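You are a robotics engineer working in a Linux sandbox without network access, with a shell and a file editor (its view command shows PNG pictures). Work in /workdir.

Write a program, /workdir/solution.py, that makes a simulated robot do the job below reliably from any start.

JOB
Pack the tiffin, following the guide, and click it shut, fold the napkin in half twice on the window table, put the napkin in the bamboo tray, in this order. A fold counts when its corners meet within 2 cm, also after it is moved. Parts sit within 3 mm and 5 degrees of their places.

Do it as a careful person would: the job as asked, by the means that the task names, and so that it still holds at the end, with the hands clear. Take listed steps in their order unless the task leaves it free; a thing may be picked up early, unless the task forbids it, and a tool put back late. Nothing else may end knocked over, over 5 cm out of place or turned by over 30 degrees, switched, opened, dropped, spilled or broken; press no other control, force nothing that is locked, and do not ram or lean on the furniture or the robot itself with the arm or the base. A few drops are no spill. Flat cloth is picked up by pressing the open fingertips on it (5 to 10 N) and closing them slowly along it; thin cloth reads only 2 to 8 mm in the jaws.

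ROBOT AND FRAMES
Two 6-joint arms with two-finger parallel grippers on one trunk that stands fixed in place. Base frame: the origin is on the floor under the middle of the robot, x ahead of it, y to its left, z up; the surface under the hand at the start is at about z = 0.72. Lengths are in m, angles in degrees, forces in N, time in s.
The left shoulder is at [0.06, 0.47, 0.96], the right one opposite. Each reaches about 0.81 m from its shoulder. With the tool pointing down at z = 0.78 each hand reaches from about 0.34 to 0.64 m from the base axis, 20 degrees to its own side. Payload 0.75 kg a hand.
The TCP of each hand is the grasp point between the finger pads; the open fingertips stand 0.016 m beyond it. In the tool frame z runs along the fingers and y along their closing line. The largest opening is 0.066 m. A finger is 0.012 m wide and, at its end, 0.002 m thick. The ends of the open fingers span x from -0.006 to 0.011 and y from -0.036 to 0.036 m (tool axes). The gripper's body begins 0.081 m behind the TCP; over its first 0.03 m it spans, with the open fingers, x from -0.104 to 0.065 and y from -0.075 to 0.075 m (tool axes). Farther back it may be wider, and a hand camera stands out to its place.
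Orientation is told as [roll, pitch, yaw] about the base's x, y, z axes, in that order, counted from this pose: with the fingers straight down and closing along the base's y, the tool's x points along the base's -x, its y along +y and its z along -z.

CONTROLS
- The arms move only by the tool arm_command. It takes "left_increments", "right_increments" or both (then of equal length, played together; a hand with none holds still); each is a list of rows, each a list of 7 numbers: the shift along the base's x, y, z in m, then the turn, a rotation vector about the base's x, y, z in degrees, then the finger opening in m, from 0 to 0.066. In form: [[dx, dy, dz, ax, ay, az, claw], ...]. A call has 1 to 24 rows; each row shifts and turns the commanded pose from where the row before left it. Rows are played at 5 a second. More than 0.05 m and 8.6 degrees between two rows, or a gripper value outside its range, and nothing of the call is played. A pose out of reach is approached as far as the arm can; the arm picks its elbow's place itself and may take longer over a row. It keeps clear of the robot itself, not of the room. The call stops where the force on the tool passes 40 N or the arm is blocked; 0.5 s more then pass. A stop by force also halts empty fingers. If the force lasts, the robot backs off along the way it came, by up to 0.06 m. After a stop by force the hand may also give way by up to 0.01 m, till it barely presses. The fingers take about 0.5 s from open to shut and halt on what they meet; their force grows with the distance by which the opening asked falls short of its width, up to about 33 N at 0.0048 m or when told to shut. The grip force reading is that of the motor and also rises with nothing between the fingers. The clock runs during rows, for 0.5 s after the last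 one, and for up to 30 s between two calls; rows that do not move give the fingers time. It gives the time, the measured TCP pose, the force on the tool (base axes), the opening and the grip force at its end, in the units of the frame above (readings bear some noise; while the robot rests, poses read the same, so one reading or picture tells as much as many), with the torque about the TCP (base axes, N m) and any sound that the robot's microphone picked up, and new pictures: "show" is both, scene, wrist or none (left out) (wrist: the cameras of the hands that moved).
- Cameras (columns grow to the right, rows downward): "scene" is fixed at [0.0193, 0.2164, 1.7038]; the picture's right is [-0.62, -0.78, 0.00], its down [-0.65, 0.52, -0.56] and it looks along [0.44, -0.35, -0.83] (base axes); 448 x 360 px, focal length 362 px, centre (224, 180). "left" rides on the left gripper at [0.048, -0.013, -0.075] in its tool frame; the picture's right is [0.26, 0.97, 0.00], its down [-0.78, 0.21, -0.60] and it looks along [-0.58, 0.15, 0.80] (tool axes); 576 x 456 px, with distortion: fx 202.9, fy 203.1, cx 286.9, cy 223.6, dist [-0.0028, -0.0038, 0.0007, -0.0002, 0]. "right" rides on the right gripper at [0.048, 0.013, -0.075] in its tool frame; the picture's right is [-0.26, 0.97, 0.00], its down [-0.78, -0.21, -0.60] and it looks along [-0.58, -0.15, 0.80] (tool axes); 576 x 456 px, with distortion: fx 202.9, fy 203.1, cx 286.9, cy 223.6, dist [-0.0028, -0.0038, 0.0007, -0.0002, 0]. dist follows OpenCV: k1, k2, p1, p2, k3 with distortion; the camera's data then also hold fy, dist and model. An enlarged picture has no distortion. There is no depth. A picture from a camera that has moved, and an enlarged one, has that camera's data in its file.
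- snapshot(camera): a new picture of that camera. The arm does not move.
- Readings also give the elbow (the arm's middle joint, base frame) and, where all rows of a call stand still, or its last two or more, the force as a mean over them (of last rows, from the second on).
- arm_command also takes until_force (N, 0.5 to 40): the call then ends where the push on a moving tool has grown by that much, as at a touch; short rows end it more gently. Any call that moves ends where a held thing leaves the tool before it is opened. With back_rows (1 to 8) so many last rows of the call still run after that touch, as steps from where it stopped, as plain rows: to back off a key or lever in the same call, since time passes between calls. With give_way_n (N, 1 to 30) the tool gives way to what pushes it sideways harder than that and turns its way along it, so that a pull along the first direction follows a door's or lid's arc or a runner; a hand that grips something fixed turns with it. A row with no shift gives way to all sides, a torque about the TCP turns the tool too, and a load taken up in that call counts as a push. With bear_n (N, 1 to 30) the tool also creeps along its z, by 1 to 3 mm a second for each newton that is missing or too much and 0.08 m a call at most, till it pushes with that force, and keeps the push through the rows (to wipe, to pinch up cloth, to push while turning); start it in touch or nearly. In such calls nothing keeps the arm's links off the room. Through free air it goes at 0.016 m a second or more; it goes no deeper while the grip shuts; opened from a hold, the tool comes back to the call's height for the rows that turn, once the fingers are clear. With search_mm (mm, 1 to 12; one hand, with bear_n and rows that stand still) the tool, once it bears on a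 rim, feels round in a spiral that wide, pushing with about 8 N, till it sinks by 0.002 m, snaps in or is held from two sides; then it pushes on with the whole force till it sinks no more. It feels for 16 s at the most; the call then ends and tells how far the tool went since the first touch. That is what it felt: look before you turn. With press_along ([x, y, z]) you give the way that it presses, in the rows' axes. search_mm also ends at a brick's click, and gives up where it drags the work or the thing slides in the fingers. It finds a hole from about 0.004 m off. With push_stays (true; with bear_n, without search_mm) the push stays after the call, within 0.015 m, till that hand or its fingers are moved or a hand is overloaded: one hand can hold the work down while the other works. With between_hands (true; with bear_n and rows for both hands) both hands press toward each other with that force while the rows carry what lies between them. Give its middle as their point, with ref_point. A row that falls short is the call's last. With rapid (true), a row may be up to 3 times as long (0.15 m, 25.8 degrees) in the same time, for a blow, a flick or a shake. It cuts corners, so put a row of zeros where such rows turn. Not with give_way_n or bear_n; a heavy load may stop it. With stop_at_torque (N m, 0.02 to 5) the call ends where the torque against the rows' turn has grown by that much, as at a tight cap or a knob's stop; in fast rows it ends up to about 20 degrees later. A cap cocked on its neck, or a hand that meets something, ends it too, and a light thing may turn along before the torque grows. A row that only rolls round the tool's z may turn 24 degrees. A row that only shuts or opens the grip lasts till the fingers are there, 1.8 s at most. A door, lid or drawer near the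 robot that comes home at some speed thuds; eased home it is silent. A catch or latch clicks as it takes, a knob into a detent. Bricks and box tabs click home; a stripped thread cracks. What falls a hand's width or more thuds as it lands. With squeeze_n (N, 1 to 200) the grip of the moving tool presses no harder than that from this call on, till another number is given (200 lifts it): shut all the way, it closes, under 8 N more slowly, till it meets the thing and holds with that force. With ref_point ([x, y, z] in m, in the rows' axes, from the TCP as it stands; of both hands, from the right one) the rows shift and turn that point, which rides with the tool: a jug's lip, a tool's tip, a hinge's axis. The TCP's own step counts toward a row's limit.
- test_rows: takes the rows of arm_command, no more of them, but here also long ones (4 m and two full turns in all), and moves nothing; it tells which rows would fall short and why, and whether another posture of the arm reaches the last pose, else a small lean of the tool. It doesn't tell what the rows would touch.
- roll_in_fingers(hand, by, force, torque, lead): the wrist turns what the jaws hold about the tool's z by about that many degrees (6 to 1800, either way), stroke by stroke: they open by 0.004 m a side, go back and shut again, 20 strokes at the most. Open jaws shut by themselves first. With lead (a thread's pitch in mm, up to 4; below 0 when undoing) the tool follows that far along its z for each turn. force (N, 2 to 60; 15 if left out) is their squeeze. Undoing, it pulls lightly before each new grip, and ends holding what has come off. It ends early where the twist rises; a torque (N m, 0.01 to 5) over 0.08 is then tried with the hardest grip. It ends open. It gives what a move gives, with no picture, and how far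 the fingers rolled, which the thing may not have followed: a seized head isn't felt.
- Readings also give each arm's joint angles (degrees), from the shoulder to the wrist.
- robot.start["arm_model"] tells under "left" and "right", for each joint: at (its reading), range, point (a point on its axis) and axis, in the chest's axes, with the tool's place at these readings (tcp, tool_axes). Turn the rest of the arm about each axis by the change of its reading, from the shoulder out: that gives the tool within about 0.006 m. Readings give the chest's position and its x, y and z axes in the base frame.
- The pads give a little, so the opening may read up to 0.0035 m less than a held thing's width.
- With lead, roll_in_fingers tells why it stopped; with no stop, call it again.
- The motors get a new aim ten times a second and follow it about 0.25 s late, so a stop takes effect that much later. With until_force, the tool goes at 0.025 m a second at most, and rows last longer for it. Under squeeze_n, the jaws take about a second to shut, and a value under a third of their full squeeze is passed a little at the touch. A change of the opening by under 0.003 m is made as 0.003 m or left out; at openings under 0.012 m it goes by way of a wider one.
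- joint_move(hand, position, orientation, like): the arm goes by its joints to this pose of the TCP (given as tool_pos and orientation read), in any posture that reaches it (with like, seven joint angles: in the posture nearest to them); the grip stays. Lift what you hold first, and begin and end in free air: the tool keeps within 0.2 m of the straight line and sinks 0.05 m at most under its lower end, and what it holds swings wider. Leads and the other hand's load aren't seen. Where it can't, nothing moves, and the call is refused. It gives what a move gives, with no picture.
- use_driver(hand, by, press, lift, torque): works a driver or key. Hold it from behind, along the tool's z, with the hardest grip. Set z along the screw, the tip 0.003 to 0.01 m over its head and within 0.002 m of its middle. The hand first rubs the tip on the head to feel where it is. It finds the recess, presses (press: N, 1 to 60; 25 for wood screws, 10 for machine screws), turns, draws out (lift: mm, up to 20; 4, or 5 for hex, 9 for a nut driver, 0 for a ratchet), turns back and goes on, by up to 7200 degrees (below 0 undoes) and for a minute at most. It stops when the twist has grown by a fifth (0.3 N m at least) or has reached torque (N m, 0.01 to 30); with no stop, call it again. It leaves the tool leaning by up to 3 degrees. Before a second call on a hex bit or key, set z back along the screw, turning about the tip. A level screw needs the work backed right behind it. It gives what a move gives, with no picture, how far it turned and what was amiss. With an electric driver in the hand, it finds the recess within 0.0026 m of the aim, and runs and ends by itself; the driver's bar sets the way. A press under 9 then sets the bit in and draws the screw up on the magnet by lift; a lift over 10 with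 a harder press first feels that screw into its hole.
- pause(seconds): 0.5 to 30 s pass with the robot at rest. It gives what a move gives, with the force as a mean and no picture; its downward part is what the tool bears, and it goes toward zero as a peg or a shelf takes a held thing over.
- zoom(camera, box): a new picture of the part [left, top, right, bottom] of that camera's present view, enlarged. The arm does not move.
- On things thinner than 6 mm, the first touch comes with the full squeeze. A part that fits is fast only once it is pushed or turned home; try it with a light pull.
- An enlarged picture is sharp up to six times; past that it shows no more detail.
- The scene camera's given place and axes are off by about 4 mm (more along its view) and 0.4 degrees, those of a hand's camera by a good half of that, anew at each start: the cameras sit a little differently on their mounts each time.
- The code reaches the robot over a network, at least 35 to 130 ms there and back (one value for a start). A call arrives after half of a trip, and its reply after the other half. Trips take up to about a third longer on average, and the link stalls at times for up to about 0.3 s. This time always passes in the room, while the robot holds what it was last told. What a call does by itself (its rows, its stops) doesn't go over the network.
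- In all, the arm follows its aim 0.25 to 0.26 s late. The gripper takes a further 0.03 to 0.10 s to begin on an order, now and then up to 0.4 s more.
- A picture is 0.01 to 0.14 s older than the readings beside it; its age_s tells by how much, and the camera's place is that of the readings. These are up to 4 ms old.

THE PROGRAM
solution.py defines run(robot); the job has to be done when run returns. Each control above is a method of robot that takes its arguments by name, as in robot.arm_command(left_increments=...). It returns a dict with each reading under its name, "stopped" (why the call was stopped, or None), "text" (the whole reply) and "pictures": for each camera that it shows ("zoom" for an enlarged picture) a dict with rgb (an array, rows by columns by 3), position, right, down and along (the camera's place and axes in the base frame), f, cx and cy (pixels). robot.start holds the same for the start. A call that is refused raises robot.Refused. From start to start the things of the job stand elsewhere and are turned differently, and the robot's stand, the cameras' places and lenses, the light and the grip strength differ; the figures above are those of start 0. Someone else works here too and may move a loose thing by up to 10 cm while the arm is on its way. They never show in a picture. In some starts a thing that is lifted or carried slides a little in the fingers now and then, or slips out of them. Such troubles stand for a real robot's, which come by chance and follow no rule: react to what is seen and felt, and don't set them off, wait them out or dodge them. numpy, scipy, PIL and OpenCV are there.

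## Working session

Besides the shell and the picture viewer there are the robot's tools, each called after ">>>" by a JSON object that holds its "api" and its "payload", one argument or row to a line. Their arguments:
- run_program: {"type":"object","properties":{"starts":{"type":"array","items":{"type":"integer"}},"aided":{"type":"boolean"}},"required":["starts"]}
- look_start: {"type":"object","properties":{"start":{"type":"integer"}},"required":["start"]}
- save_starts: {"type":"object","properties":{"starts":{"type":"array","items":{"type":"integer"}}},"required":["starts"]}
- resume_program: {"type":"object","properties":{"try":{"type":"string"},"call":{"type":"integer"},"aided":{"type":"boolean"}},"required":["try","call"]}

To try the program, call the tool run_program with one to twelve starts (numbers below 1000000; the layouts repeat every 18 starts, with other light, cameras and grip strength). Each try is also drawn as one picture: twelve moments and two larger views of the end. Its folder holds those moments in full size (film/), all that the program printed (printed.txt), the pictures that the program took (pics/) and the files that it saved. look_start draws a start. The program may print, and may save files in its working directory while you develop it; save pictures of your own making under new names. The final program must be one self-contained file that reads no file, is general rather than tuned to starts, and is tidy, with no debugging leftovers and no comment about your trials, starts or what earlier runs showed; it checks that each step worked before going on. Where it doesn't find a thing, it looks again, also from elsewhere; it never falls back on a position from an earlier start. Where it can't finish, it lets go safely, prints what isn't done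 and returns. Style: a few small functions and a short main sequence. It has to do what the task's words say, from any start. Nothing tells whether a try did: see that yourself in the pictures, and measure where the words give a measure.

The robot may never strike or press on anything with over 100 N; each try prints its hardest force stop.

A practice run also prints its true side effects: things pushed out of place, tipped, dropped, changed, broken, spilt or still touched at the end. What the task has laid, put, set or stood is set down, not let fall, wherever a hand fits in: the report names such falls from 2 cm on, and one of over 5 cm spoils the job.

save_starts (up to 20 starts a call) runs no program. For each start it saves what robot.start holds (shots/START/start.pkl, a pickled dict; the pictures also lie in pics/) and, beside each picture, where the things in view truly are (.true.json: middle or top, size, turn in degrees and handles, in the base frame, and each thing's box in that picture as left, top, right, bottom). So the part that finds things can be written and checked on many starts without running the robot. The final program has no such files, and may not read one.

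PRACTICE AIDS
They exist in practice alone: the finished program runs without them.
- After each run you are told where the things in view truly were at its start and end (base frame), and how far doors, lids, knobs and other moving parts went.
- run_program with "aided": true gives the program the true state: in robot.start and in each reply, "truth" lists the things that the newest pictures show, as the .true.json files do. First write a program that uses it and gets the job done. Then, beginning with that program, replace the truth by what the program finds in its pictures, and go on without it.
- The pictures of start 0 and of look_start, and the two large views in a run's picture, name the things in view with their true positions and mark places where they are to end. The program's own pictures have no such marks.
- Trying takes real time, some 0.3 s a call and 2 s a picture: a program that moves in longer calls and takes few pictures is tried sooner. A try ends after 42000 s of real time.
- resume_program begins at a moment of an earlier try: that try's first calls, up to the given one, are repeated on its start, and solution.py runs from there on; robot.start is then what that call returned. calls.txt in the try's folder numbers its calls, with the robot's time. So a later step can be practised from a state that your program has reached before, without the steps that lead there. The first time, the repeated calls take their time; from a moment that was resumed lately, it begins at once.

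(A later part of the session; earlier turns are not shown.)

View /workdir/v/a.png

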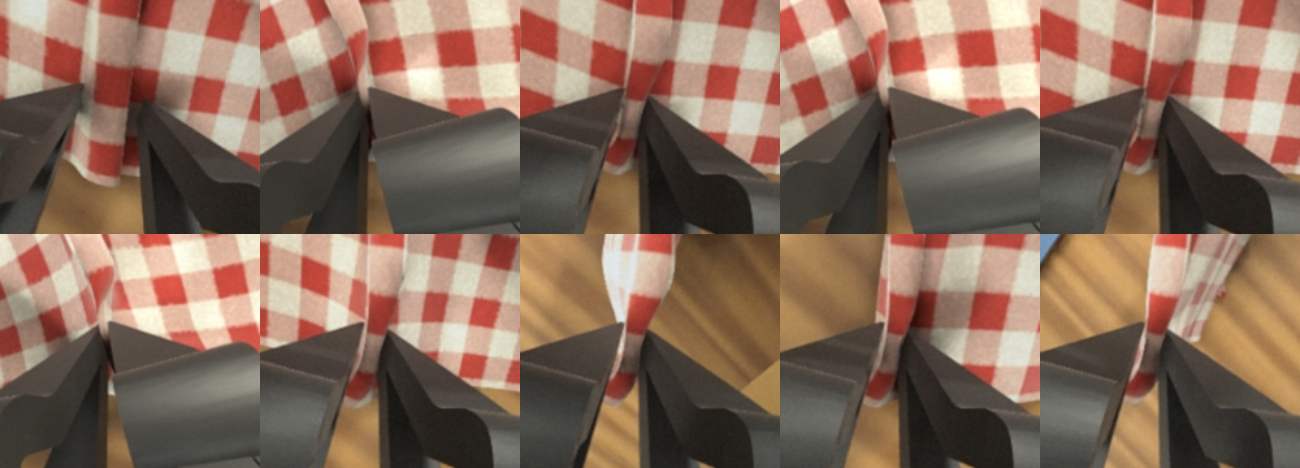

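```bash
cd /workdir && cat off.py && sed -n 1,75p src/30_view.py && grep -n "^TIP\|^OPEN" src/10_head.py
```

```text
import pickle, numpy as np, cv2
exec(open('lib.py').read()); exec(open('t_common.py').read())
from mont import mont
class FakeRobot:
    def __init__(s,start): s.start=start
def load(f,start=0):
    st=pickle.load(open(f,'rb')); s0=pickle.load(open(f'shots/{start%18}/start.pkl','rb')); s0['arm_model']=st['model']
    d=Dev(FakeRobot(s0),f); d.views=[]
    for e in st['log']:
        A=d.R if e['side']=='right' else d.L; A.q=e['q']; A.width=e['width']; v=View(e['pic'],A); v.tag=e['tag']; v.truth=e['truth']; d.views.append(v)
    return d
def draw(v,pts,col=(0,255,0),im=None,r=2):
    im=np.uint8(np.clip(v.rgb,0,255)).copy() if im is None else im
    for p in v.project(np.array(pts,float).reshape(-1,3)):
        if abs(p).max()<2000: cv2.circle(im,tuple(np.int32(p*16)),r*16,col,1,cv2.LINE_AA,4)
    return im
def ortho(v,c,half,z=0.721,cell=0.0005,pts=()):
    P=Plan(c[:2],half,cell); im,seen=P.lay(v,v.rgb,z); im=np.uint8(np.clip(im,0,255)).copy()
    for p in pts:
        u=(np.array(p[:2])-P.xy[0,0])/cell; cv2.drawMarker(im,(int(round(u[1])),int(round(u[0]))),(0,255,0),cv2.MARKER_CROSS,9,1)
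    return im[::-1,::-1].copy()
def showcloth(v,c,half=.16,pts=()):
    C=Cloth([v],c,half); im=ortho(v,c,half,z=.722,cell=.001)[::-1,::-1].copy()
    im[~C.mask]//=2
    for p in C.rim: u=np.int32(np.round((p-C.plan.xy[0,0])/.001)); im[u[0],u[1]]=(0,255,255)
    for p in pts:
        if p is not None: u=(p[:2]-C.plan.xy[0,0])/.001; cv2.circle(im,(int(round(u[1])),int(round(u[0]))),3,(0,0,255),-1)
    return im[::-1,::-1].copy()

# ---------------------------------------------------------------- pictures

# One finger in tool axes, y counted outward from the jaw's face: its outline, and the
# three straight edges that the hand camera sees against the room.
FINGER_PARTS = ([(0.009, 0, 0.016), (-0.001, 0, 0.016), (0.009, 0.002, 0.016),
                 (-0.023, 0.004, -0.055), (0.019, 0.003, -0.036), (0.019, 0.021, -0.036)],
                [(0.026, 0.003, -0.041), (0.026, 0.028, -0.041), (-0.021, 0.004, -0.05), (0.026, 0.006, -0.06),
                 (0.026, 0.028, -0.06), (-0.018, 0.005, -0.078), (0.018, 0.028, -0.074)])
FINGER_EDGES = np.array([[(-0.0011, -0.0006, 0.0144), (-0.0209, 0.0045, -0.0447)],
                         [(0.0087, -0.0003, 0.0153), (-0.0005, -0.0007, 0.0144)],
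                         [(0.0083, 0.0018, 0.0155), (0.0170, 0.0168, -0.0247)]])


def finger_points(points, side, width):
    return (np.asarray(points) + [0, width / 2, 0]) * [1, side, 1]


class View:
    """A picture without distortion, and the true place of its camera."""

    def __init__(self, picture, arm=None):
        self.f, self.middle = picture["f"], np.array([picture["cx"], picture["cy"]]) - 0.5
        rgb = np.asarray(picture["rgb"], np.float32)
        if picture.get("dist") is not None:
            lens = [np.array([[self.f, 0, self.middle[0]], [0, fy, self.middle[1]], [0, 0, 1]])
                    for fy in (picture.get("fy", self.f), self.f)]
            rgb = cv2.undistort(rgb, lens[0], np.array(picture["dist"], float), None, lens[1])
        self.rgb = cv2.GaussianBlur(rgb, (0, 0), 0.7)
        self.pos = np.array(picture["position"], float)
        self.rot = Rotation.from_matrix(np.transpose([picture[k] for k in ("right", "down", "along")])).as_matrix()
        self.free = np.zeros(rgb.shape[:2], np.float32)
        self.free[3:-3, 3:-3] = 1
        self.layers = np.dstack([self.tints(), 0.5 * self.warmth(), 0.25 * np.log(self.light() + 20)])
        self.arm = arm
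        if arm:
            self.q, self.width = arm.q, arm.width
            pos, rot, _ = arm.forward(self.q)
            self.seat = (self.pos - pos) @ rot, rot.T @ self.rot
            self.place(arm.offsets, arm.mount)
            for side in (-1, 1):
                for part in FINGER_PARTS:
                    self.hide(self.from_tool(finger_points(part, side, self.width)), self.f / 50)

    def place(self, offsets, mount):
        self.tcp, self.tool, _ = self.arm.forward(self.q + offsets)
        self.pos = self.tcp + self.tool @ (self.seat[0] + mount[:3])
        self.rot = self.tool @ turn(mount[3:]) @ self.seat[1]

    def from_tool(self, points):
        return self.tcp + points @ self.tool.T

    def project(self, points):
        local = (points - self.pos) @ self.rot
        return self.f * local[..., :2] / np.maximum(local[..., 2:], 1e-3) + self.middle

    def ground(self, pixels, z):
        """Where the rays of these pixels meet the level z."""
        flat = (np.asarray(pixels) - self.middle) / self.f
        rays = np.concatenate([flat, np.ones_like(flat[..., :1])], -1) @ self.rot.T
        return self.pos + rays * (z - self.pos[2]) / np.minimum(rays[..., 2:], -1e-3)

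    def hide(self, points, margin=0):
        """Mark what lies behind the hull of these points as not seen."""
        hull = cv2.convexHull(np.int32(np.clip(self.project(points), -3000, 3000)))
        cv2.fillConvexPoly(self.free, hull, 0)
        cv2.polylines(self.free, [hull], True, 0, 1 + int(2 * margin))

    def light(self):
        return self.rgb.mean(2)

    def warmth(self):
        """From about -0.3 (the board) over 0 (steel) and 0.4 (wood) to 0.7 (a laddoo)."""
        return (self.rgb[..., 0] - self.rgb[..., 2]) / (self.rgb[..., 0] + self.rgb[..., 2] + 10)

15:OPEN = 0.066
16:TIP = np.array([0.004, 0.0, 0.016])            # the fingertips' middle, in tool axes
```

```bash
cd /workdir && cat > a.py <<'EOF'
from off import *
ims=[]
for f,S,idx in (('runs/078_start4/state.pkl',4,(2,3,4,5)),('runs/075_start4/state.pkl',4,(2,3))):
    d=load(f,S); an=D(-149); red=turn(an*UP).T[1]
    for i in idx:
        v=d.views[i]; tip=v.from_tool(TIP); tr=[o for o in v.truth if o['name']=='napkin']; d.note(dict(truth=v.truth))
        c=np.array([mine(d,k) for k in tr[0]['own_corners']]); mid=(c[2]+c[3])/2
        s=[round(1e3*stripes(v,tip,red,sp),1) for sp in (.028,.042,.07)]
        print(i,v.arm.side,v.width,'tipz',round(1e3*(tip[2]-.72),1),'stripes',s,'true',round(1e3*(tip-mid)@red,1),'tilt',np.degrees(v.tool[2,1]).round(1))
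        im=draw(v,[tip,at(tip,.721)]+[v.from_tool(TIP+[0,k*v.width/2,0]) for k in (1,-1)]); im=draw(v,[at(tip,.721)+.02*red],(0,0,255),im); im=draw(v,[at(tip,.721)-red*s[1]/1e3+k*.01*np.cross(UP,red) for k in range(-3,4)],(255,255,0),im,1)
        ims.append(cv2.resize(im[110:290,190:410,::-1],None,fx=2,fy=2))
cv2.imwrite('v/a.png',np.vstack([np.hstack(ims[:3]),np.hstack(ims[3:6])]))
EOF
python3 a.py
```

```text
Traceback (most recent call last):
  File "/workdir/a.py", line 4, in <module>
    d=load(f,S); an=D(-149); red=turn(an*UP).T[1]
  File "/workdir/off.py", line 7, in load
    st=pickle.load(open(f,'rb')); s0=pickle.load(open(f'shots/{start%18}/start.pkl','rb')); s0['arm_model']=st['model']
                   ~~~~^^^^^^^^
FileNotFoundError: [Errno 2] No such file or directory: 'runs/078_start4/state.pkl'
```

View /workdir/v/a.png

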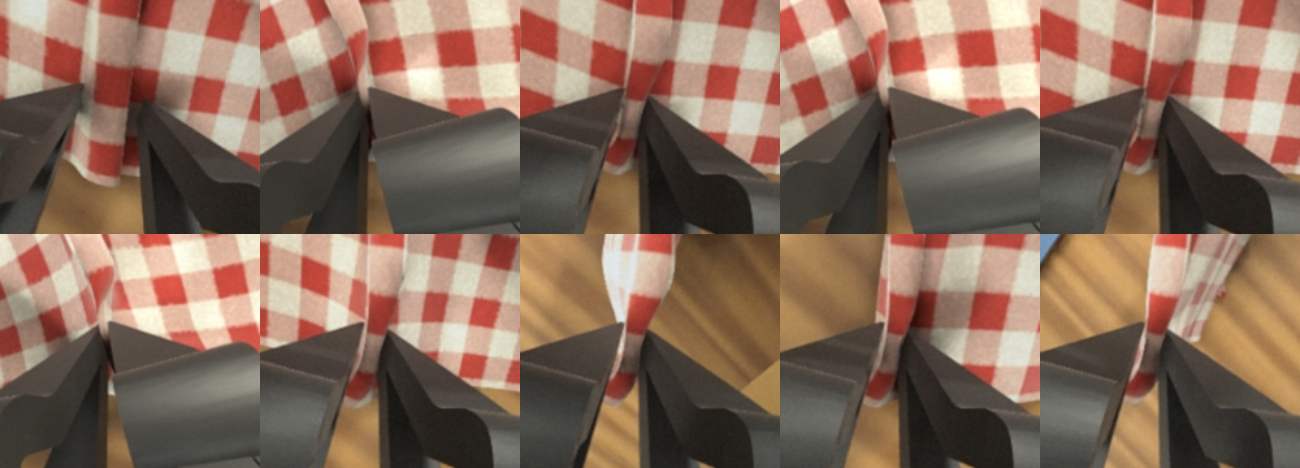

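```bash
cd /workdir && sed -i "s#'runs/078_start4/state.pkl',4,(2,3,4,5)#'runs/074_start4/state.pkl',4,(2,3,7,8)#; s#4,(2,3))):#4,(3,4))):#" a.py && python3 a.py
```

```text
2 left 0.0204 tipz 2.6 stripes [np.float64(4.0), np.float64(3.9), np.float64(4.1)] true 5.8 tilt -0.5
3 left 0.0037 tipz 2.6 stripes [np.float64(5.8), np.float64(6.5), np.float64(5.9)] true 5.8 tilt -0.4
7 left 0.003 tipz 133.5 stripes [np.float64(-11.6), np.float64(-8.4), np.float64(-9.5)] true 5.4 tilt -19.3
8 left 0.003 tipz 14.9 stripes [np.float64(13.4), np.float64(13.1), np.float64(13.2)] true -86.6 tilt -0.3
3 left 0.0048 tipz 2.7 stripes [np.float64(-1.9), np.float64(-1.2), np.float64(-0.0)] true -0.6 tilt 0.7
4 left 0.0037 tipz 28.4 stripes [np.float64(-0.0), np.float64(-0.9), np.float64(11.4)] true -1.2 tilt 0.6
```

View /workdir/v/a.png

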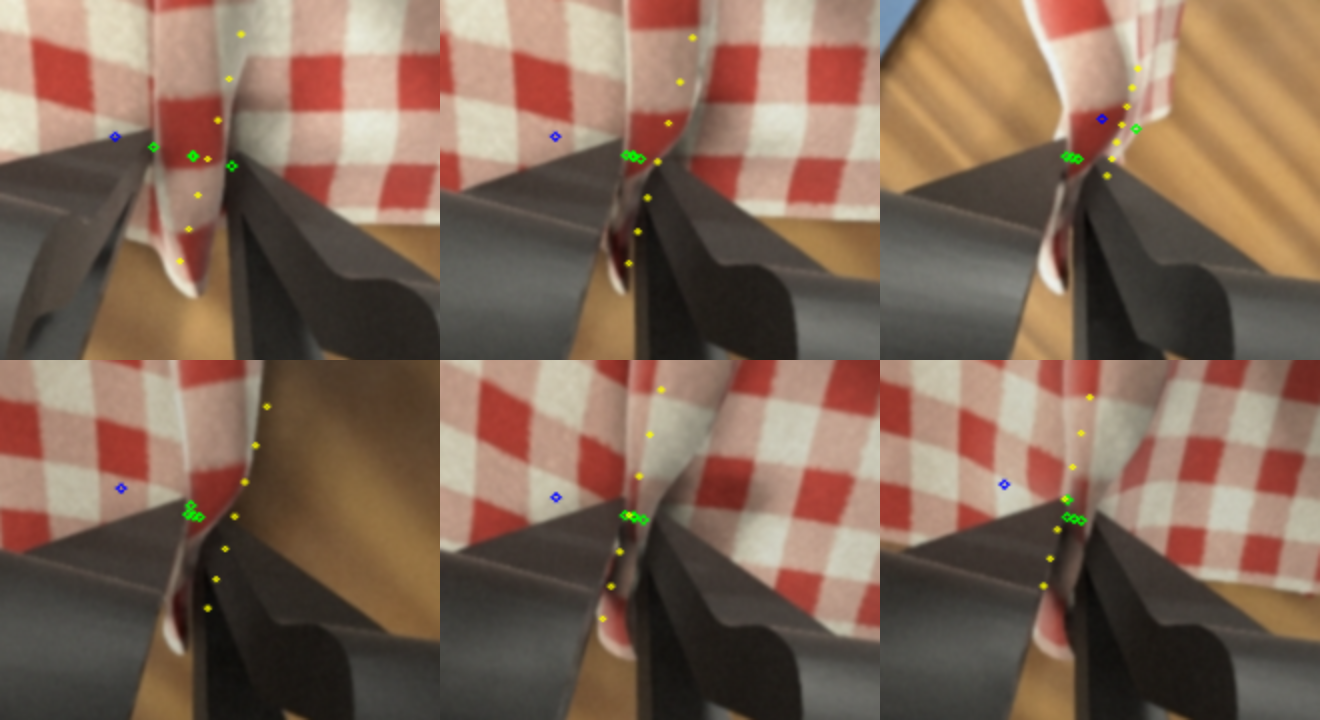

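```bash
cd /workdir && sed -i "s#4,(2,3,7,8))#4,(0,1)),('runs/073_start4/state.pkl',4,(0,1))#; s#4,(3,4))):#4,(0,1))):#; s/s=\[round(1e3\*stripes(v,tip,red,sp),1)/s=[round(1e3*float(stripes(v,tip,red,sp)),1)/" a.py && python3 a.py
```

```text
0 left 0.0659 tipz 2.6 stripes [-1.6, -1.8, -2.3] true -2.8 tilt -0.4
1 left 0.0655 tipz 4.9 stripes [10.3, 10.1, 8.1] true 5.2 tilt 0.7
0 left 0.0655 tipz 3.1 stripes [2.4, 2.1, 1.8] true 1.4 tilt -0.4
1 left 0.0659 tipz 3.9 stripes [10.5, 11.9, 12.1] true 2.4 tilt 1.3
0 left 0.0651 tipz 2.7 stripes [-2.0, -1.9, -2.2] true -4.3 tilt -0.3
1 left 0.0655 tipz 3.8 stripes [7.1, 6.4, 6.1] true 3.4 tilt 1.7
```

View /workdir/v/a.png

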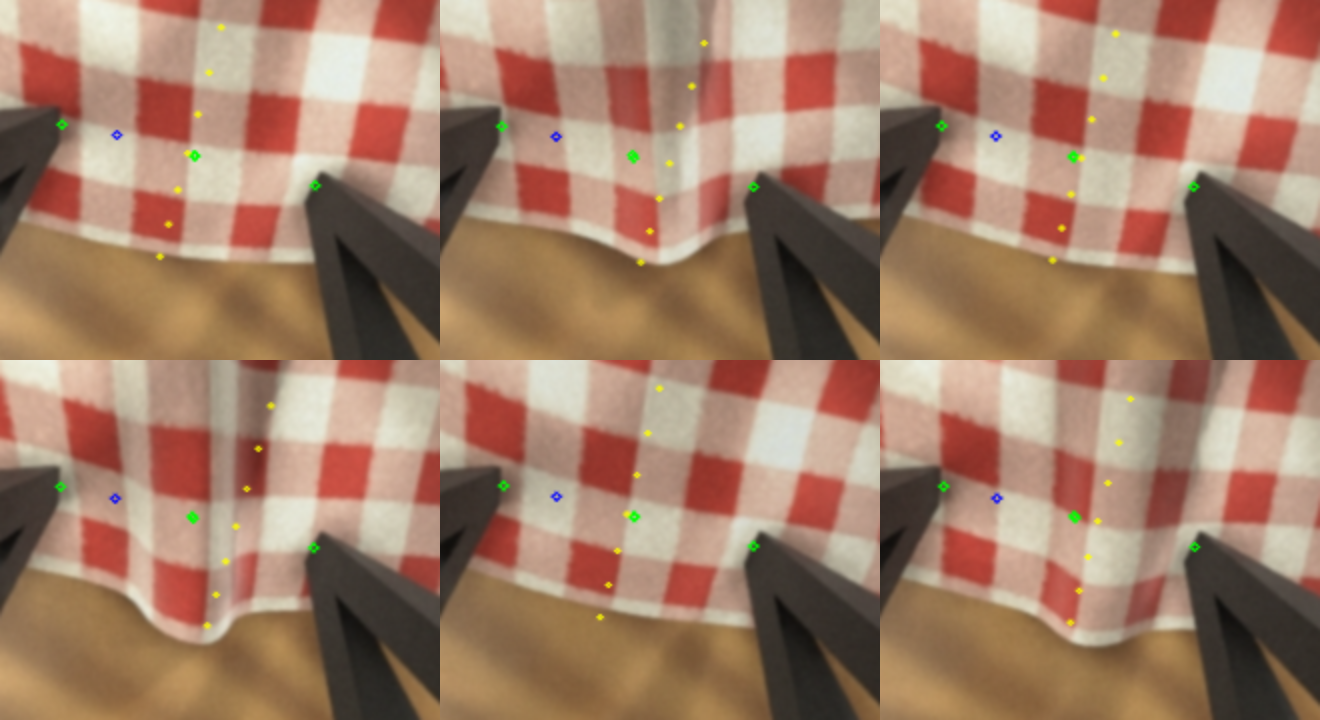

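```bash
cd /workdir && python3 - <<'EOF'
s=open('src/20_arm.py').read()
s=s.replace('''    if reply["short"] and reply["short"] < len(way):
''','''    if reply["short"] and len(poses) > 1 and any(np.linalg.norm(arm.pos - way[reply["short"] - 1][0]) > 0.015 for arm, way in poses.items()):
        raise Mishap("the hands cannot keep in step")
    if reply["short"] and reply["short"] < len(way):
''')
open('src/20_arm.py','w').write(s)
EOF
cat > t33.py <<'EOF'
CASES={4:(P(.387,.030,TABLE_Z),-149),3:(P(.385,.037,TABLE_Z),-149),12:(P(.388,.038,TABLE_Z),-148)}
VAR=[(4,.056,.03),(3,.056,.03),(12,.056,.03)]
def astride(arm,red,gather):
    view=look(arm); half=.046+gather/2
    a,b=[wrap(stripes(view,arm.tip+s*.046*red,red,.021)-s*half,CHECKS) for s in (-1,1)]
    return (a+b)/2,gather+b-a
def run(robot):
    k=int(open('/workdir/k.txt').read()); DRY or open('/workdir/k.txt','w').write(str(k+1)); S,W0,RD=VAR[k%len(VAR)]; print(VAR[k%len(VAR)],end=' '); RL,LL=.4,.27
    d=Dev(robot,'/workdir/data/s67_%d.pkl'%S); L,R=d.L,d.R; m=lambda v:str((np.array(v)*1e3).round().astype(int).tolist()).replace(' ',''); globals().update(DEBUG=lambda t,*a:None)
    if DRY: globals().update(stripes=lambda *a:0); Cloth.recentre=lambda s,b:b.middle; R.move(*R.reaching(P(.38,0,.94),hand_pose(1.5))); L.move(P(.33,.3,.96),hand_pose(.5))
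    an=D(CASES[S][1]); box=Box(CASES[S][0],np.array([.13,.26]),an,turn(an*UP).T[:2]); (inward,across),back=box.axes,box.angle+np.pi; red=across; ims=[]; c0=None
    def meas(tag,way,k,both=False):
        if DRY: return print(tag,np.degrees([L.q,R.q]).round().astype(int).tolist())
        for A in (R,L)[1-both:]: v=d.look(A); ims.append(cv2.resize(v.rgb[110:290,200:400,::-1].clip(0,255).astype(np.uint8),None,fx=1.1,fy=1.1))
        c=corners(d); B=np.array([heading(way),heading(way+np.pi/2),UP])
        if k: print(tag,m((np.array([[-.5,.5,.5,-.5],[-.5,-.5,.5,.5],[.5,-.5,.5,-.5]])@c@B.T)[:,k].T),end=' '); ims.pop()
        elif c0 is not None: print(tag,m((c-c0)@across*[1,-1,-1,1]),end=' ')
        if len(k)==2: print('MAX',round(1e3*max(np.linalg.norm(u-q) for u in c for q in c)),end=' ')
        return c
    def tell(tag,A,g):
        o=astride(A,red,g); print(tag+A.side[0],m(o),end=' '); return o[0]
    R.opening,L.opening=.04,.066
    poses={R:R.reaching(box.middle+RD*inward,hand_pose(box.angle,RL,back),back),L:L.reaching(box.middle-.043*inward,hand_pose(back,LL,box.angle),back+np.pi/2+np.pi)}
    press_astride(hover(poses,box,red),red); c0=meas('',0,[]); ims and ims.pop(); tell('p',R,0); tell('p',L,0); floor=L.pos[2]
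    stroke([L],np.linspace(.066,W0,4)[1:]); g=.066-W0
    for attempt in range(4):
        lift_off([L],.008); L.grip(.066,2); e=tell('up',L,g)
        settle({L:(at(L.pos-(e+.002)*red,floor+.005),L.rot)},.0015)
        play({L:[[0]*6+[.066]]*6},**PRESS)
        if abs(tell('p',L,g))<.0025: break
    print(); meas('span',0,[],True)
    pinch_layer([R]); lift_off([R],.008); tell('',R,.034); meas('R',0,[],True)
    stroke([L],np.linspace(.066,.04,6)[1:]); settle({R:(at(R.pos,R.pos[2]+.01),R.rot)},.003); stroke([L],np.linspace(.04,.022,4)[1:]); meas('hump',0,[],True)
    stroke([L],[0,0,0]); meas('clamp',0,[],True); print('w',R.width,L.width,end=' '); tell('',L,.068); print('Rz',m([R.tip[2]-L.tip[2],(R.tip-L.tip)@red]),end=' ')
    half=at(L.tip-R.tip,0)*.5; ahead=box.angle+np.pi/2; start=at((L.tip+R.tip)/2,TABLE_Z)
    H={L:(half,poses[L][1]),R:(-half+.016*UP,poses[R][1])}
    settle(carry(H,ahead,[(start+.03*UP,0)]),.003); cur=start; meas('up',0,[],True)
    steep=((-.14,.135),(-.12,.1),(-.1,.078),(-.04,.026),(0,.008)); E1,E2=P(.40,.005,TABLE_Z),P(.395,.08,TABLE_Z)
    try:
      for way,end,path in ((ahead,E1,steep),(ahead+np.pi,E2,steep),(ahead,E1,steep)):
        print('\nway',round(np.degrees(way)),end=' '); begin=end+path[0][0]*heading(way)
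        carry(H,ahead,[(cur+(begin-cur)*k+path[0][1]*UP,0) for k in (0,.5,1,1,1,1)]); meas('hang',way,[2])
        settle(carry(H,ahead,[(end+w*heading(way)+z*UP,0) for w,z in path[1:]],.012),.004); meas('down',way,[0,1]); print([round(np.degrees(np.arcsin(A.rot[:,2]@heading(way)))) for A in (L,R)],end=''); cur=end
      let_go([L,R],way); meas('left',way,[0,1])
    except Trouble as e: print(e)
    if not DRY: cv2.imwrite('m.png',np.vstack([np.hstack(ims[0:10:2]),np.hstack(ims[1:10:2])]))
    d.save()
EOF
echo 0 > k.txt; cat t_common.py t33.py > t.py; ./build.sh t.py; DRY=1 python3 dry.py 4 2>&1 | tail -9 | cut -c1-200
```

```text
down [[44, 62, 50, 17, 68, 66], [60, 42, 90, -24, 30, -135]]
[5, 0]
way 121 hang [[41, 55, 44, 26, 62, 57], [51, 29, 86, -12, 45, -156]]
down [[39, 53, 68, 15, 65, 60], [65, 53, 68, -20, 42, -136]]
[0, 0]
way -59 hang [[40, 26, 91, 15, 68, 62], [73, 46, 56, -19, 63, -134]]
down [[44, 62, 50, 17, 68, 66], [60, 42, 90, -24, 30, -135]]
[5, 0]left [[44, 62, 33, 16, 84, 70], [58, 29, 96, -19, 36, -142]]
dry ok 71.39999999999998 40
```

>>> {"api": "resume_program", "payload": {
  "try": "067_start4",
  "call": 73,
  "aided": true
}}

```text
start 4: the program ran to its end; ended at 223 s after 94 calls; force stops 0; side effects: tf napkin is still touched; picture: runs/079_start4/film.png
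truly, at the start (base frame, m): yellow rice tin middle [0.528, -0.429, 0.752], turned -90.0 degrees; roti roll middle [0.309, -0.409, 0.739], turned 97.0 degrees; roti roll middle [0.431, -0.532, 0.739], turned -172.0 degrees; roti roll middle [0.412, -0.43, 0.739], turned 0.0 degrees; laddoo sweet middle [0.498, -0.219, 0.747], turned -90.0 degrees; laddoo sweet middle [0.498, -0.294, 0.747], turned -90.0 degrees; laddoo sweet middle [0.593, -0.217, 0.747], turned 163.0 degrees; laddoo sweet middle [0.593, -0.297, 0.747], turned -177.0 degrees; red tiffin tin middle [0.333, -0.567, 0.752], turned -90.0 degrees; green tiffin tin middle [0.419, -0.693, 0.755], turned -90.0 degrees; tiffin lid middle [0.518, -0.579, 0.744], turned -90.0 degrees; napkin middle [0.361, 0.124, 0.72], its own corners [[0.215, 0.247, 0.721], [0.236, -0.013, 0.721], [0.498, 0.005, 0.721], [0.477, 0.264, 0.722]], 100% lying open; window table top [0.605, -0.45, 0.72], turned -90.0 degrees; tray top [0.364, -0.257, 0.733], turned -90.0 degrees; bamboo tray middle [0.364, -0.257, 0.739], turned -90.0 degrees; blue board middle [0.433, -0.455, 0.724], turned -90.0 degrees
truly, at the end (base frame, m): yellow rice tin middle [0.528, -0.429, 0.752], turned -90.0 degrees; roti roll middle [0.309, -0.409, 0.739], turned 97.0 degrees; roti roll middle [0.431, -0.532, 0.739], turned -172.0 degrees; roti roll middle [0.412, -0.43, 0.739], turned 0.0 degrees; laddoo sweet middle [0.498, -0.219, 0.747], turned -90.0 degrees; laddoo sweet middle [0.498, -0.294, 0.747], turned -90.0 degrees; laddoo sweet middle [0.593, -0.217, 0.747], turned 163.0 degrees; laddoo sweet middle [0.593, -0.297, 0.747], turned -177.0 degrees; red tiffin tin middle [0.333, -0.567, 0.752], turned -90.0 degrees; green tiffin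 tin middle [0.419, -0.693, 0.755], turned -90.0 degrees; tiffin lid middle [0.518, -0.579, 0.744], turned -90.0 degrees; napkin middle [0.338, 0.029, 0.73], its own corners [[0.249, 0.072, 0.721], [0.313, 0.013, 0.721], [0.413, 0.112, 0.721], [0.397, 0.093, 0.739]], 33% lying open; window table top [0.605, -0.45, 0.72], turned -90.0 degrees; tray top [0.364, -0.257, 0.733], turned -90.0 degrees; bamboo tray middle [0.364, -0.257, 0.739], turned -90.0 degrees; blue board middle [0.433, -0.455, 0.724], turned -90.0 degrees
(4, 0.056, 0.03) pr [-2,2] pl [-1,3] upl [-2,5] pl [1,4] 
span [4,-1,1,4] r [-2,32] R [4,-3,2,5] hump [36,2,19,35] clamp [45,1,27,44] w 0.0019 0.0081 l [1,63] Rz [20,-5] up [22,15,44,36] 
way -59 hang [[6,36,7]] down [[50,12,-31],[22,146,-20]] MAX 179 [5, 0]
way 121 hang [[8,31,8]] down [[-21,43,-2],[-61,-98,21]] MAX 161 [0, 0]
way -59 hang [[-5,45,-5]] down [[37,12,-45],[24,137,-1]] MAX 169 [5, 0]the left arm cannot reach [0.461 0.017 0.823]
```

View /workdir/runs/079_start4/m.png

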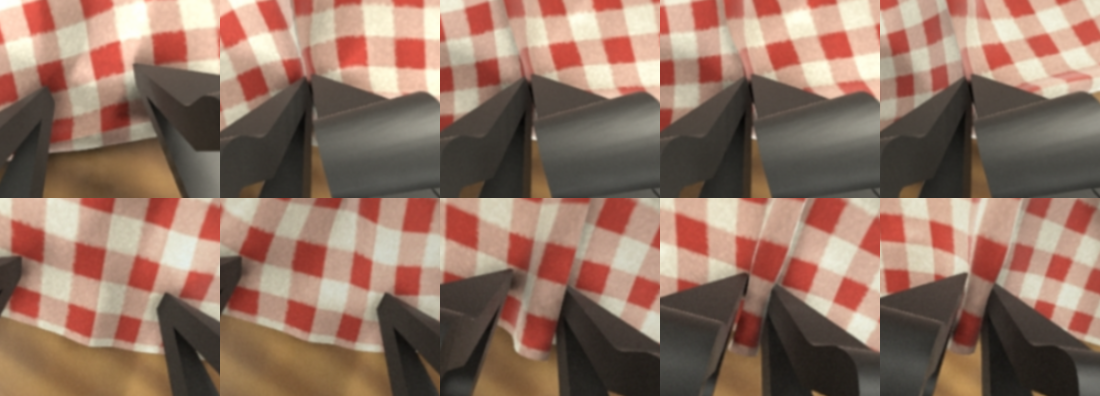

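```bash
cd /workdir
cat > t34.py <<'EOF'
CASES={4:(P(.387,.030,TABLE_Z),-149),3:(P(.385,.037,TABLE_Z),-149),12:(P(.388,.038,TABLE_Z),-148)}
VAR=[(4,1),(4,2)]
def run(robot):
    k=int(open('/workdir/k.txt').read()); DRY or open('/workdir/k.txt','w').write(str(k+1)); S,E=VAR[k%len(VAR)]; print(VAR[k%len(VAR)],end=' '); RL,LL=.4,.27
    d=Dev(robot,'/workdir/data/s67_%d.pkl'%S); L,R=d.L,d.R; m=lambda v:str((np.array(v)*1e3).round().astype(int).tolist()).replace(' ',''); globals().update(DEBUG=lambda t,*a:print(m(list(a[0].values())),end=' ') if t=='pressed' else None)
    if DRY: globals().update(stripes=lambda *a:0); Cloth.recentre=lambda s,b:b.middle; R.move(*R.reaching(P(.38,0,.94),hand_pose(1.5))); L.move(P(.33,.3,.96),hand_pose(.5))
    an=D(CASES[S][1]); box=Box(CASES[S][0],np.array([.13,.26]),an,turn(an*UP).T[:2]); (inward,across),back=box.axes,box.angle+np.pi; red=across; ims=[]; c0=None
    def meas(tag,way,k):
        if DRY: return print(tag,np.degrees([L.q,R.q]).round().astype(int).tolist())
        v=d.look(L); ims.append(cv2.resize(v.rgb[110:290,200:400,::-1].clip(0,255).astype(np.uint8),None,fx=1.3,fy=1.3))
        c=corners(d); B=np.array([heading(way),heading(way+np.pi/2),UP])
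        if k: print(tag,m((np.array([[-.5,.5,.5,-.5],[-.5,-.5,.5,.5],[.5,-.5,.5,-.5]])@c@B.T)[:,k].T),end=' '); ims.pop()
        elif c0 is not None: print(tag,m((c-c0)@across*[1,-1,-1,1]),m((c-c0)@inward),end=' ')
        else: print('p',m([(c[3]-c[0])@inward,(c[2]-c[1])@inward]),end=' ')
        if len(k)==2: print('MAX',round(1e3*max(np.linalg.norm(u-q) for u in c for q in c)),end=' ')
        return c
    R.opening=L.opening=.04 if E==1 else .046
    poses={R:R.reaching(box.middle+.03*inward,hand_pose(box.angle,RL,back),back),L:L.reaching(box.middle-(.056 if E==1 else .045)*inward,hand_pose(back,LL,box.angle),back+np.pi/2+np.pi)}
    poses=hover(poses,box,red); rot=poses[L][1]
    if E==1:
        settle({L:(poses[L][0]+.035*UP,rot)},.004); press_astride({R:poses[R]},red); c0=meas('',0,[])
        pinch_layer([R]); lift_off([R],.004); meas('R',0,[])
        settle({R:(R.pos+.013*inward,R.rot)},.002); meas('back',0,[])
        view=look(L); tip=poses[L][0]+rot@TIP; edge=(Cloth([view],tip,.05).recentre(box)-.065*inward)@inward; print('edge',m([edge+.009-tip@inward]),end=' ')
        pos=poses[L][0]+inward*(edge+.009-tip@inward)+red*((R.tip-tip)@red+.004)
        press_on({L:(pos,rot)}); print('at',m([L.tip@inward-edge,(L.tip-R.tip)@red]),end=' '); meas('\npress',0,[])
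        stroke([L],np.linspace(.04,.02,6)[1:]); meas('hump',0,[]); stroke([L],[.016,.012,0,0,0])
    else:
        press_astride(poses,red); c0=meas('',0,[])
        stroke(poses,np.linspace(.046,.033,4)[1:]); meas('hump',0,[]); z={A:A.tip for A in poses}
        lift_off(poses,.004); print('rise',m([[(A.tip-z[A])@red,(A.tip-z[A])[2]] for A in poses]),end=' '); meas('\nup',0,[])
        for ws in ((.028,.022),(.017,.013)):
            for A in poses: A.opening=ws[-1]
            play({A:[[0]*6+[w] for w in ws] for A in poses}); meas('',0,[])
        for A in poses: A.opening=0
        play({A:[[0]*7]*2 for A in poses})
    meas('clamp',0,[]); print('w',R.width,L.width,end=' ')
    half=at(L.tip-R.tip,0)*.5; ahead=box.angle+np.pi/2; start=at((L.tip+R.tip)/2,TABLE_Z)
    H={L:(half,poses[L][1]),R:(-half,poses[R][1])}; lift_off([L],.004)
    settle(carry(H,ahead,[(start+.03*UP,0)]),.003); cur=start; meas('up',0,[])
    steep=((-.14,.145),(-.12,.105),(-.1,.082),(-.04,.028),(0,.012)); E1,E2=P(.395,.005,TABLE_Z),P(.395,.08,TABLE_Z)
    try:
      for way,end,path in ((ahead,E1,steep),(ahead+np.pi,E2,steep)):
        print('\nway',round(np.degrees(way)),end=' '); begin=end+path[0][0]*heading(way)
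        carry(H,ahead,[(cur+(begin-cur)*k+path[0][1]*UP,0) for k in (0,.5,1,1,1,1)]); meas('hang',way,[2])
        settle(carry(H,ahead,[(end+w*heading(way)+z*UP,0) for w,z in path[1:]],.012),.004); meas('down',way,[0,1]); print([round(np.degrees(np.arcsin(A.rot[:,2]@heading(way)))) for A in (L,R)],end=''); cur=end
      let_go([L,R],way); meas('left',way,[0,1])
    except Trouble as e: print(e)
    if not DRY: cv2.imwrite('m.png',np.hstack(ims))
    d.save()
EOF
cat t_common.py t34.py > t.py; ./build.sh t.py; for k in 1 0; do echo $k > k.txt;  DRY=1 python3 dry.py 4 2>&1 | tail -2 | cut -c1-200; done
```

```text
[0, 0]left [[37, 41, 74, 15, 71, 60], [68, 46, 67, -19, 50, -135]]
dry ok 50.6 27
[0, 0]left [[36, 42, 71, 14, 73, 59], [69, 44, 70, -20, 49, -134]]
dry ok 61.8 35
```

>>> {"api": "resume_program", "payload": {
  "try": "067_start4",
  "call": 73,
  "aided": true
}}

```text
start 4: the program ran to its end; ended at 210 s after 60 calls; force stops 0; side effects: none; picture: runs/080_start4/film.png
truly, at the start (base frame, m): yellow rice tin middle [0.528, -0.429, 0.752], turned -90.0 degrees; roti roll middle [0.309, -0.409, 0.739], turned 97.0 degrees; roti roll middle [0.431, -0.532, 0.739], turned -172.0 degrees; roti roll middle [0.412, -0.43, 0.739], turned 0.0 degrees; laddoo sweet middle [0.498, -0.219, 0.747], turned -90.0 degrees; laddoo sweet middle [0.498, -0.294, 0.747], turned -90.0 degrees; laddoo sweet middle [0.593, -0.217, 0.747], turned 163.0 degrees; laddoo sweet middle [0.593, -0.297, 0.747], turned -177.0 degrees; red tiffin tin middle [0.333, -0.567, 0.752], turned -90.0 degrees; green tiffin tin middle [0.419, -0.693, 0.755], turned -90.0 degrees; tiffin lid middle [0.518, -0.579, 0.744], turned -90.0 degrees; napkin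 middle [0.361, 0.124, 0.72], its own corners [[0.215, 0.247, 0.721], [0.236, -0.013, 0.721], [0.498, 0.005, 0.721], [0.477, 0.264, 0.722]], 100% lying open; window table top [0.605, -0.45, 0.72], turned -90.0 degrees; tray top [0.364, -0.257, 0.733], turned -90.0 degrees; bamboo tray middle [0.364, -0.257, 0.739], turned -90.0 degrees; blue board middle [0.433, -0.455, 0.724], turned -90.0 degrees
truly, at the end (base frame, m): yellow rice tin middle [0.528, -0.429, 0.752], turned -90.0 degrees; roti roll middle [0.309, -0.409, 0.739], turned 97.0 degrees; roti roll middle [0.431, -0.532, 0.739], turned -172.0 degrees; roti roll middle [0.412, -0.43, 0.739], turned 0.0 degrees; laddoo sweet middle [0.498, -0.219, 0.747], turned -90.0 degrees; laddoo sweet middle [0.498, -0.294, 0.747], turned -90.0 degrees; laddoo sweet middle [0.593, -0.217, 0.747], turned 163.0 degrees; laddoo sweet middle [0.593, -0.297, 0.747], turned -177.0 degrees; red tiffin tin middle [0.333, -0.567, 0.752], turned -90.0 degrees; green tiffin tin middle [0.419, -0.693, 0.755], turned -90.0 degrees; tiffin lid middle [0.518, -0.579, 0.744], turned -90.0 degrees; napkin middle [0.38, 0.01, 0.728], its own corners [[0.359, -0.085, 0.724], [0.386, -0.097, 0.722], [0.501, 0.037, 0.721], [0.45, 0.045, 0.721]], 38% lying open; window table top [0.605, -0.45, 0.72], turned -90.0 degrees; tray top [0.364, -0.257, 0.733], turned -90.0 degrees; bamboo tray middle [0.364, -0.257, 0.739], turned -90.0 degrees
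(4, 1) [1] p [0,-7] R [-3,5,8,3] [15,5,8,16] back [-2,7,11,5] [26,12,14,27] edge [12] at [10,7] 
press [-2,5,9,6] [26,14,18,26] hump [0,10,15,19] [26,10,12,14] clamp [-1,11,24,32] [25,9,2,4] w 0.0022 0.0044 up [-6,12,39,38] [41,9,-6,1] 
way -59 hang [[13,52,14]] down [[37,19,2],[18,130,-8]] MAX 158 [5, 0]
way 121 hang [[18,48,18]] down [[-26,61,-2],[-28,-155,-11]] MAX 186 [0, 0]left [[-29,60,-4],[-28,-156,-11]] MAX 187
```

>>> {"api": "resume_program", "payload": {
  "try": "067_start4",
  "call": 73,
  "aided": true
}}

```text
start 4: the program ran to its end; ended at 221 s after 80 calls; force stops 0; side effects: none; picture: runs/081_start4/film.png
truly, at the start (base frame, m): yellow rice tin middle [0.528, -0.429, 0.752], turned -90.0 degrees; roti roll middle [0.309, -0.409, 0.739], turned 97.0 degrees; roti roll middle [0.431, -0.532, 0.739], turned -172.0 degrees; roti roll middle [0.412, -0.43, 0.739], turned 0.0 degrees; laddoo sweet middle [0.498, -0.219, 0.747], turned -90.0 degrees; laddoo sweet middle [0.498, -0.294, 0.747], turned -90.0 degrees; laddoo sweet middle [0.593, -0.217, 0.747], turned 163.0 degrees; laddoo sweet middle [0.593, -0.297, 0.747], turned -177.0 degrees; red tiffin tin middle [0.333, -0.567, 0.752], turned -90.0 degrees; green tiffin tin middle [0.419, -0.693, 0.755], turned -90.0 degrees; tiffin lid middle [0.518, -0.579, 0.744], turned -90.0 degrees; napkin middle [0.361, 0.124, 0.72], its own corners [[0.215, 0.247, 0.721], [0.236, -0.013, 0.721], [0.498, 0.005, 0.721], [0.477, 0.264, 0.722]], 100% lying open; window table top [0.605, -0.45, 0.72], turned -90.0 degrees; tray top [0.364, -0.257, 0.733], turned -90.0 degrees; bamboo tray middle [0.364, -0.257, 0.739], turned -90.0 degrees; blue board middle [0.433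, -0.455, 0.724], turned -90.0 degrees
truly, at the end (base frame, m): yellow rice tin middle [0.528, -0.429, 0.752], turned -90.0 degrees; roti roll middle [0.309, -0.409, 0.739], turned 97.0 degrees; roti roll middle [0.431, -0.532, 0.739], turned -172.0 degrees; roti roll middle [0.412, -0.43, 0.739], turned 0.0 degrees; laddoo sweet middle [0.498, -0.219, 0.747], turned -90.0 degrees; laddoo sweet middle [0.498, -0.294, 0.747], turned -90.0 degrees; laddoo sweet middle [0.593, -0.217, 0.747], turned 163.0 degrees; laddoo sweet middle [0.593, -0.297, 0.747], turned -177.0 degrees; red tiffin tin middle [0.333, -0.567, 0.752], turned -90.0 degrees; green tiffin tin middle [0.419, -0.693, 0.755], turned -90.0 degrees; tiffin lid middle [0.518, -0.579, 0.744], turned -90.0 degrees; napkin middle [0.426, 0.036, 0.729], its own corners [[0.519, 0.042, 0.721], [0.503, 0.02, 0.721], [0.514, 0.03, 0.728], [0.49, 0.066, 0.721]], 26% lying open; window table top [0.605, -0.45, 0.72], turned -90.0 degrees; tray top [0.364, -0.257, 0.733], turned -90.0 degrees; bamboo tray middle [0.364, -0.257, 0.739], turned -90.0 degrees
(4, 2) [5,-3] [-3,-2] [-1] p [-1,-6] hump [7,7,6,6] [-3,-1,0,-2] rise [[1,3],[-2,4]] 
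up [1,6,6,1] [4,-1,-1,5]  [1,6,6,1] [4,-1,-1,5]  [1,6,6,1] [4,-1,-1,5] clamp [13,17,17,12] [-13,-11,-10,-10] w 0.0 0.0022 up [20,24,25,19] [-18,-13,-13,-16] 
way -59 hang [[-2,2,-1]] down [[44,32,34],[-24,1,9]] MAX 79 [2, 0]
way 121 hang [[2,4,8]] down [[-26,18,-15],[12,-1,-13]] MAX 45 [1, 0]left [[-27,19,-16],[12,-1,-14]] MAX 48
```

```bash
cd /workdir && python3 -c "
import cv2,numpy as np
a,b=[cv2.imread('runs/%s_start4/m.png'%k) for k in ('080','081')]; w=max(a.shape[1],b.shape[1]); cv2.imwrite('v/a.png',np.vstack([np.pad(i,((0,0),(0,w-i.shape[1]),(0,0))) for i in (a,b)]))"
```

```text
(no output)
```

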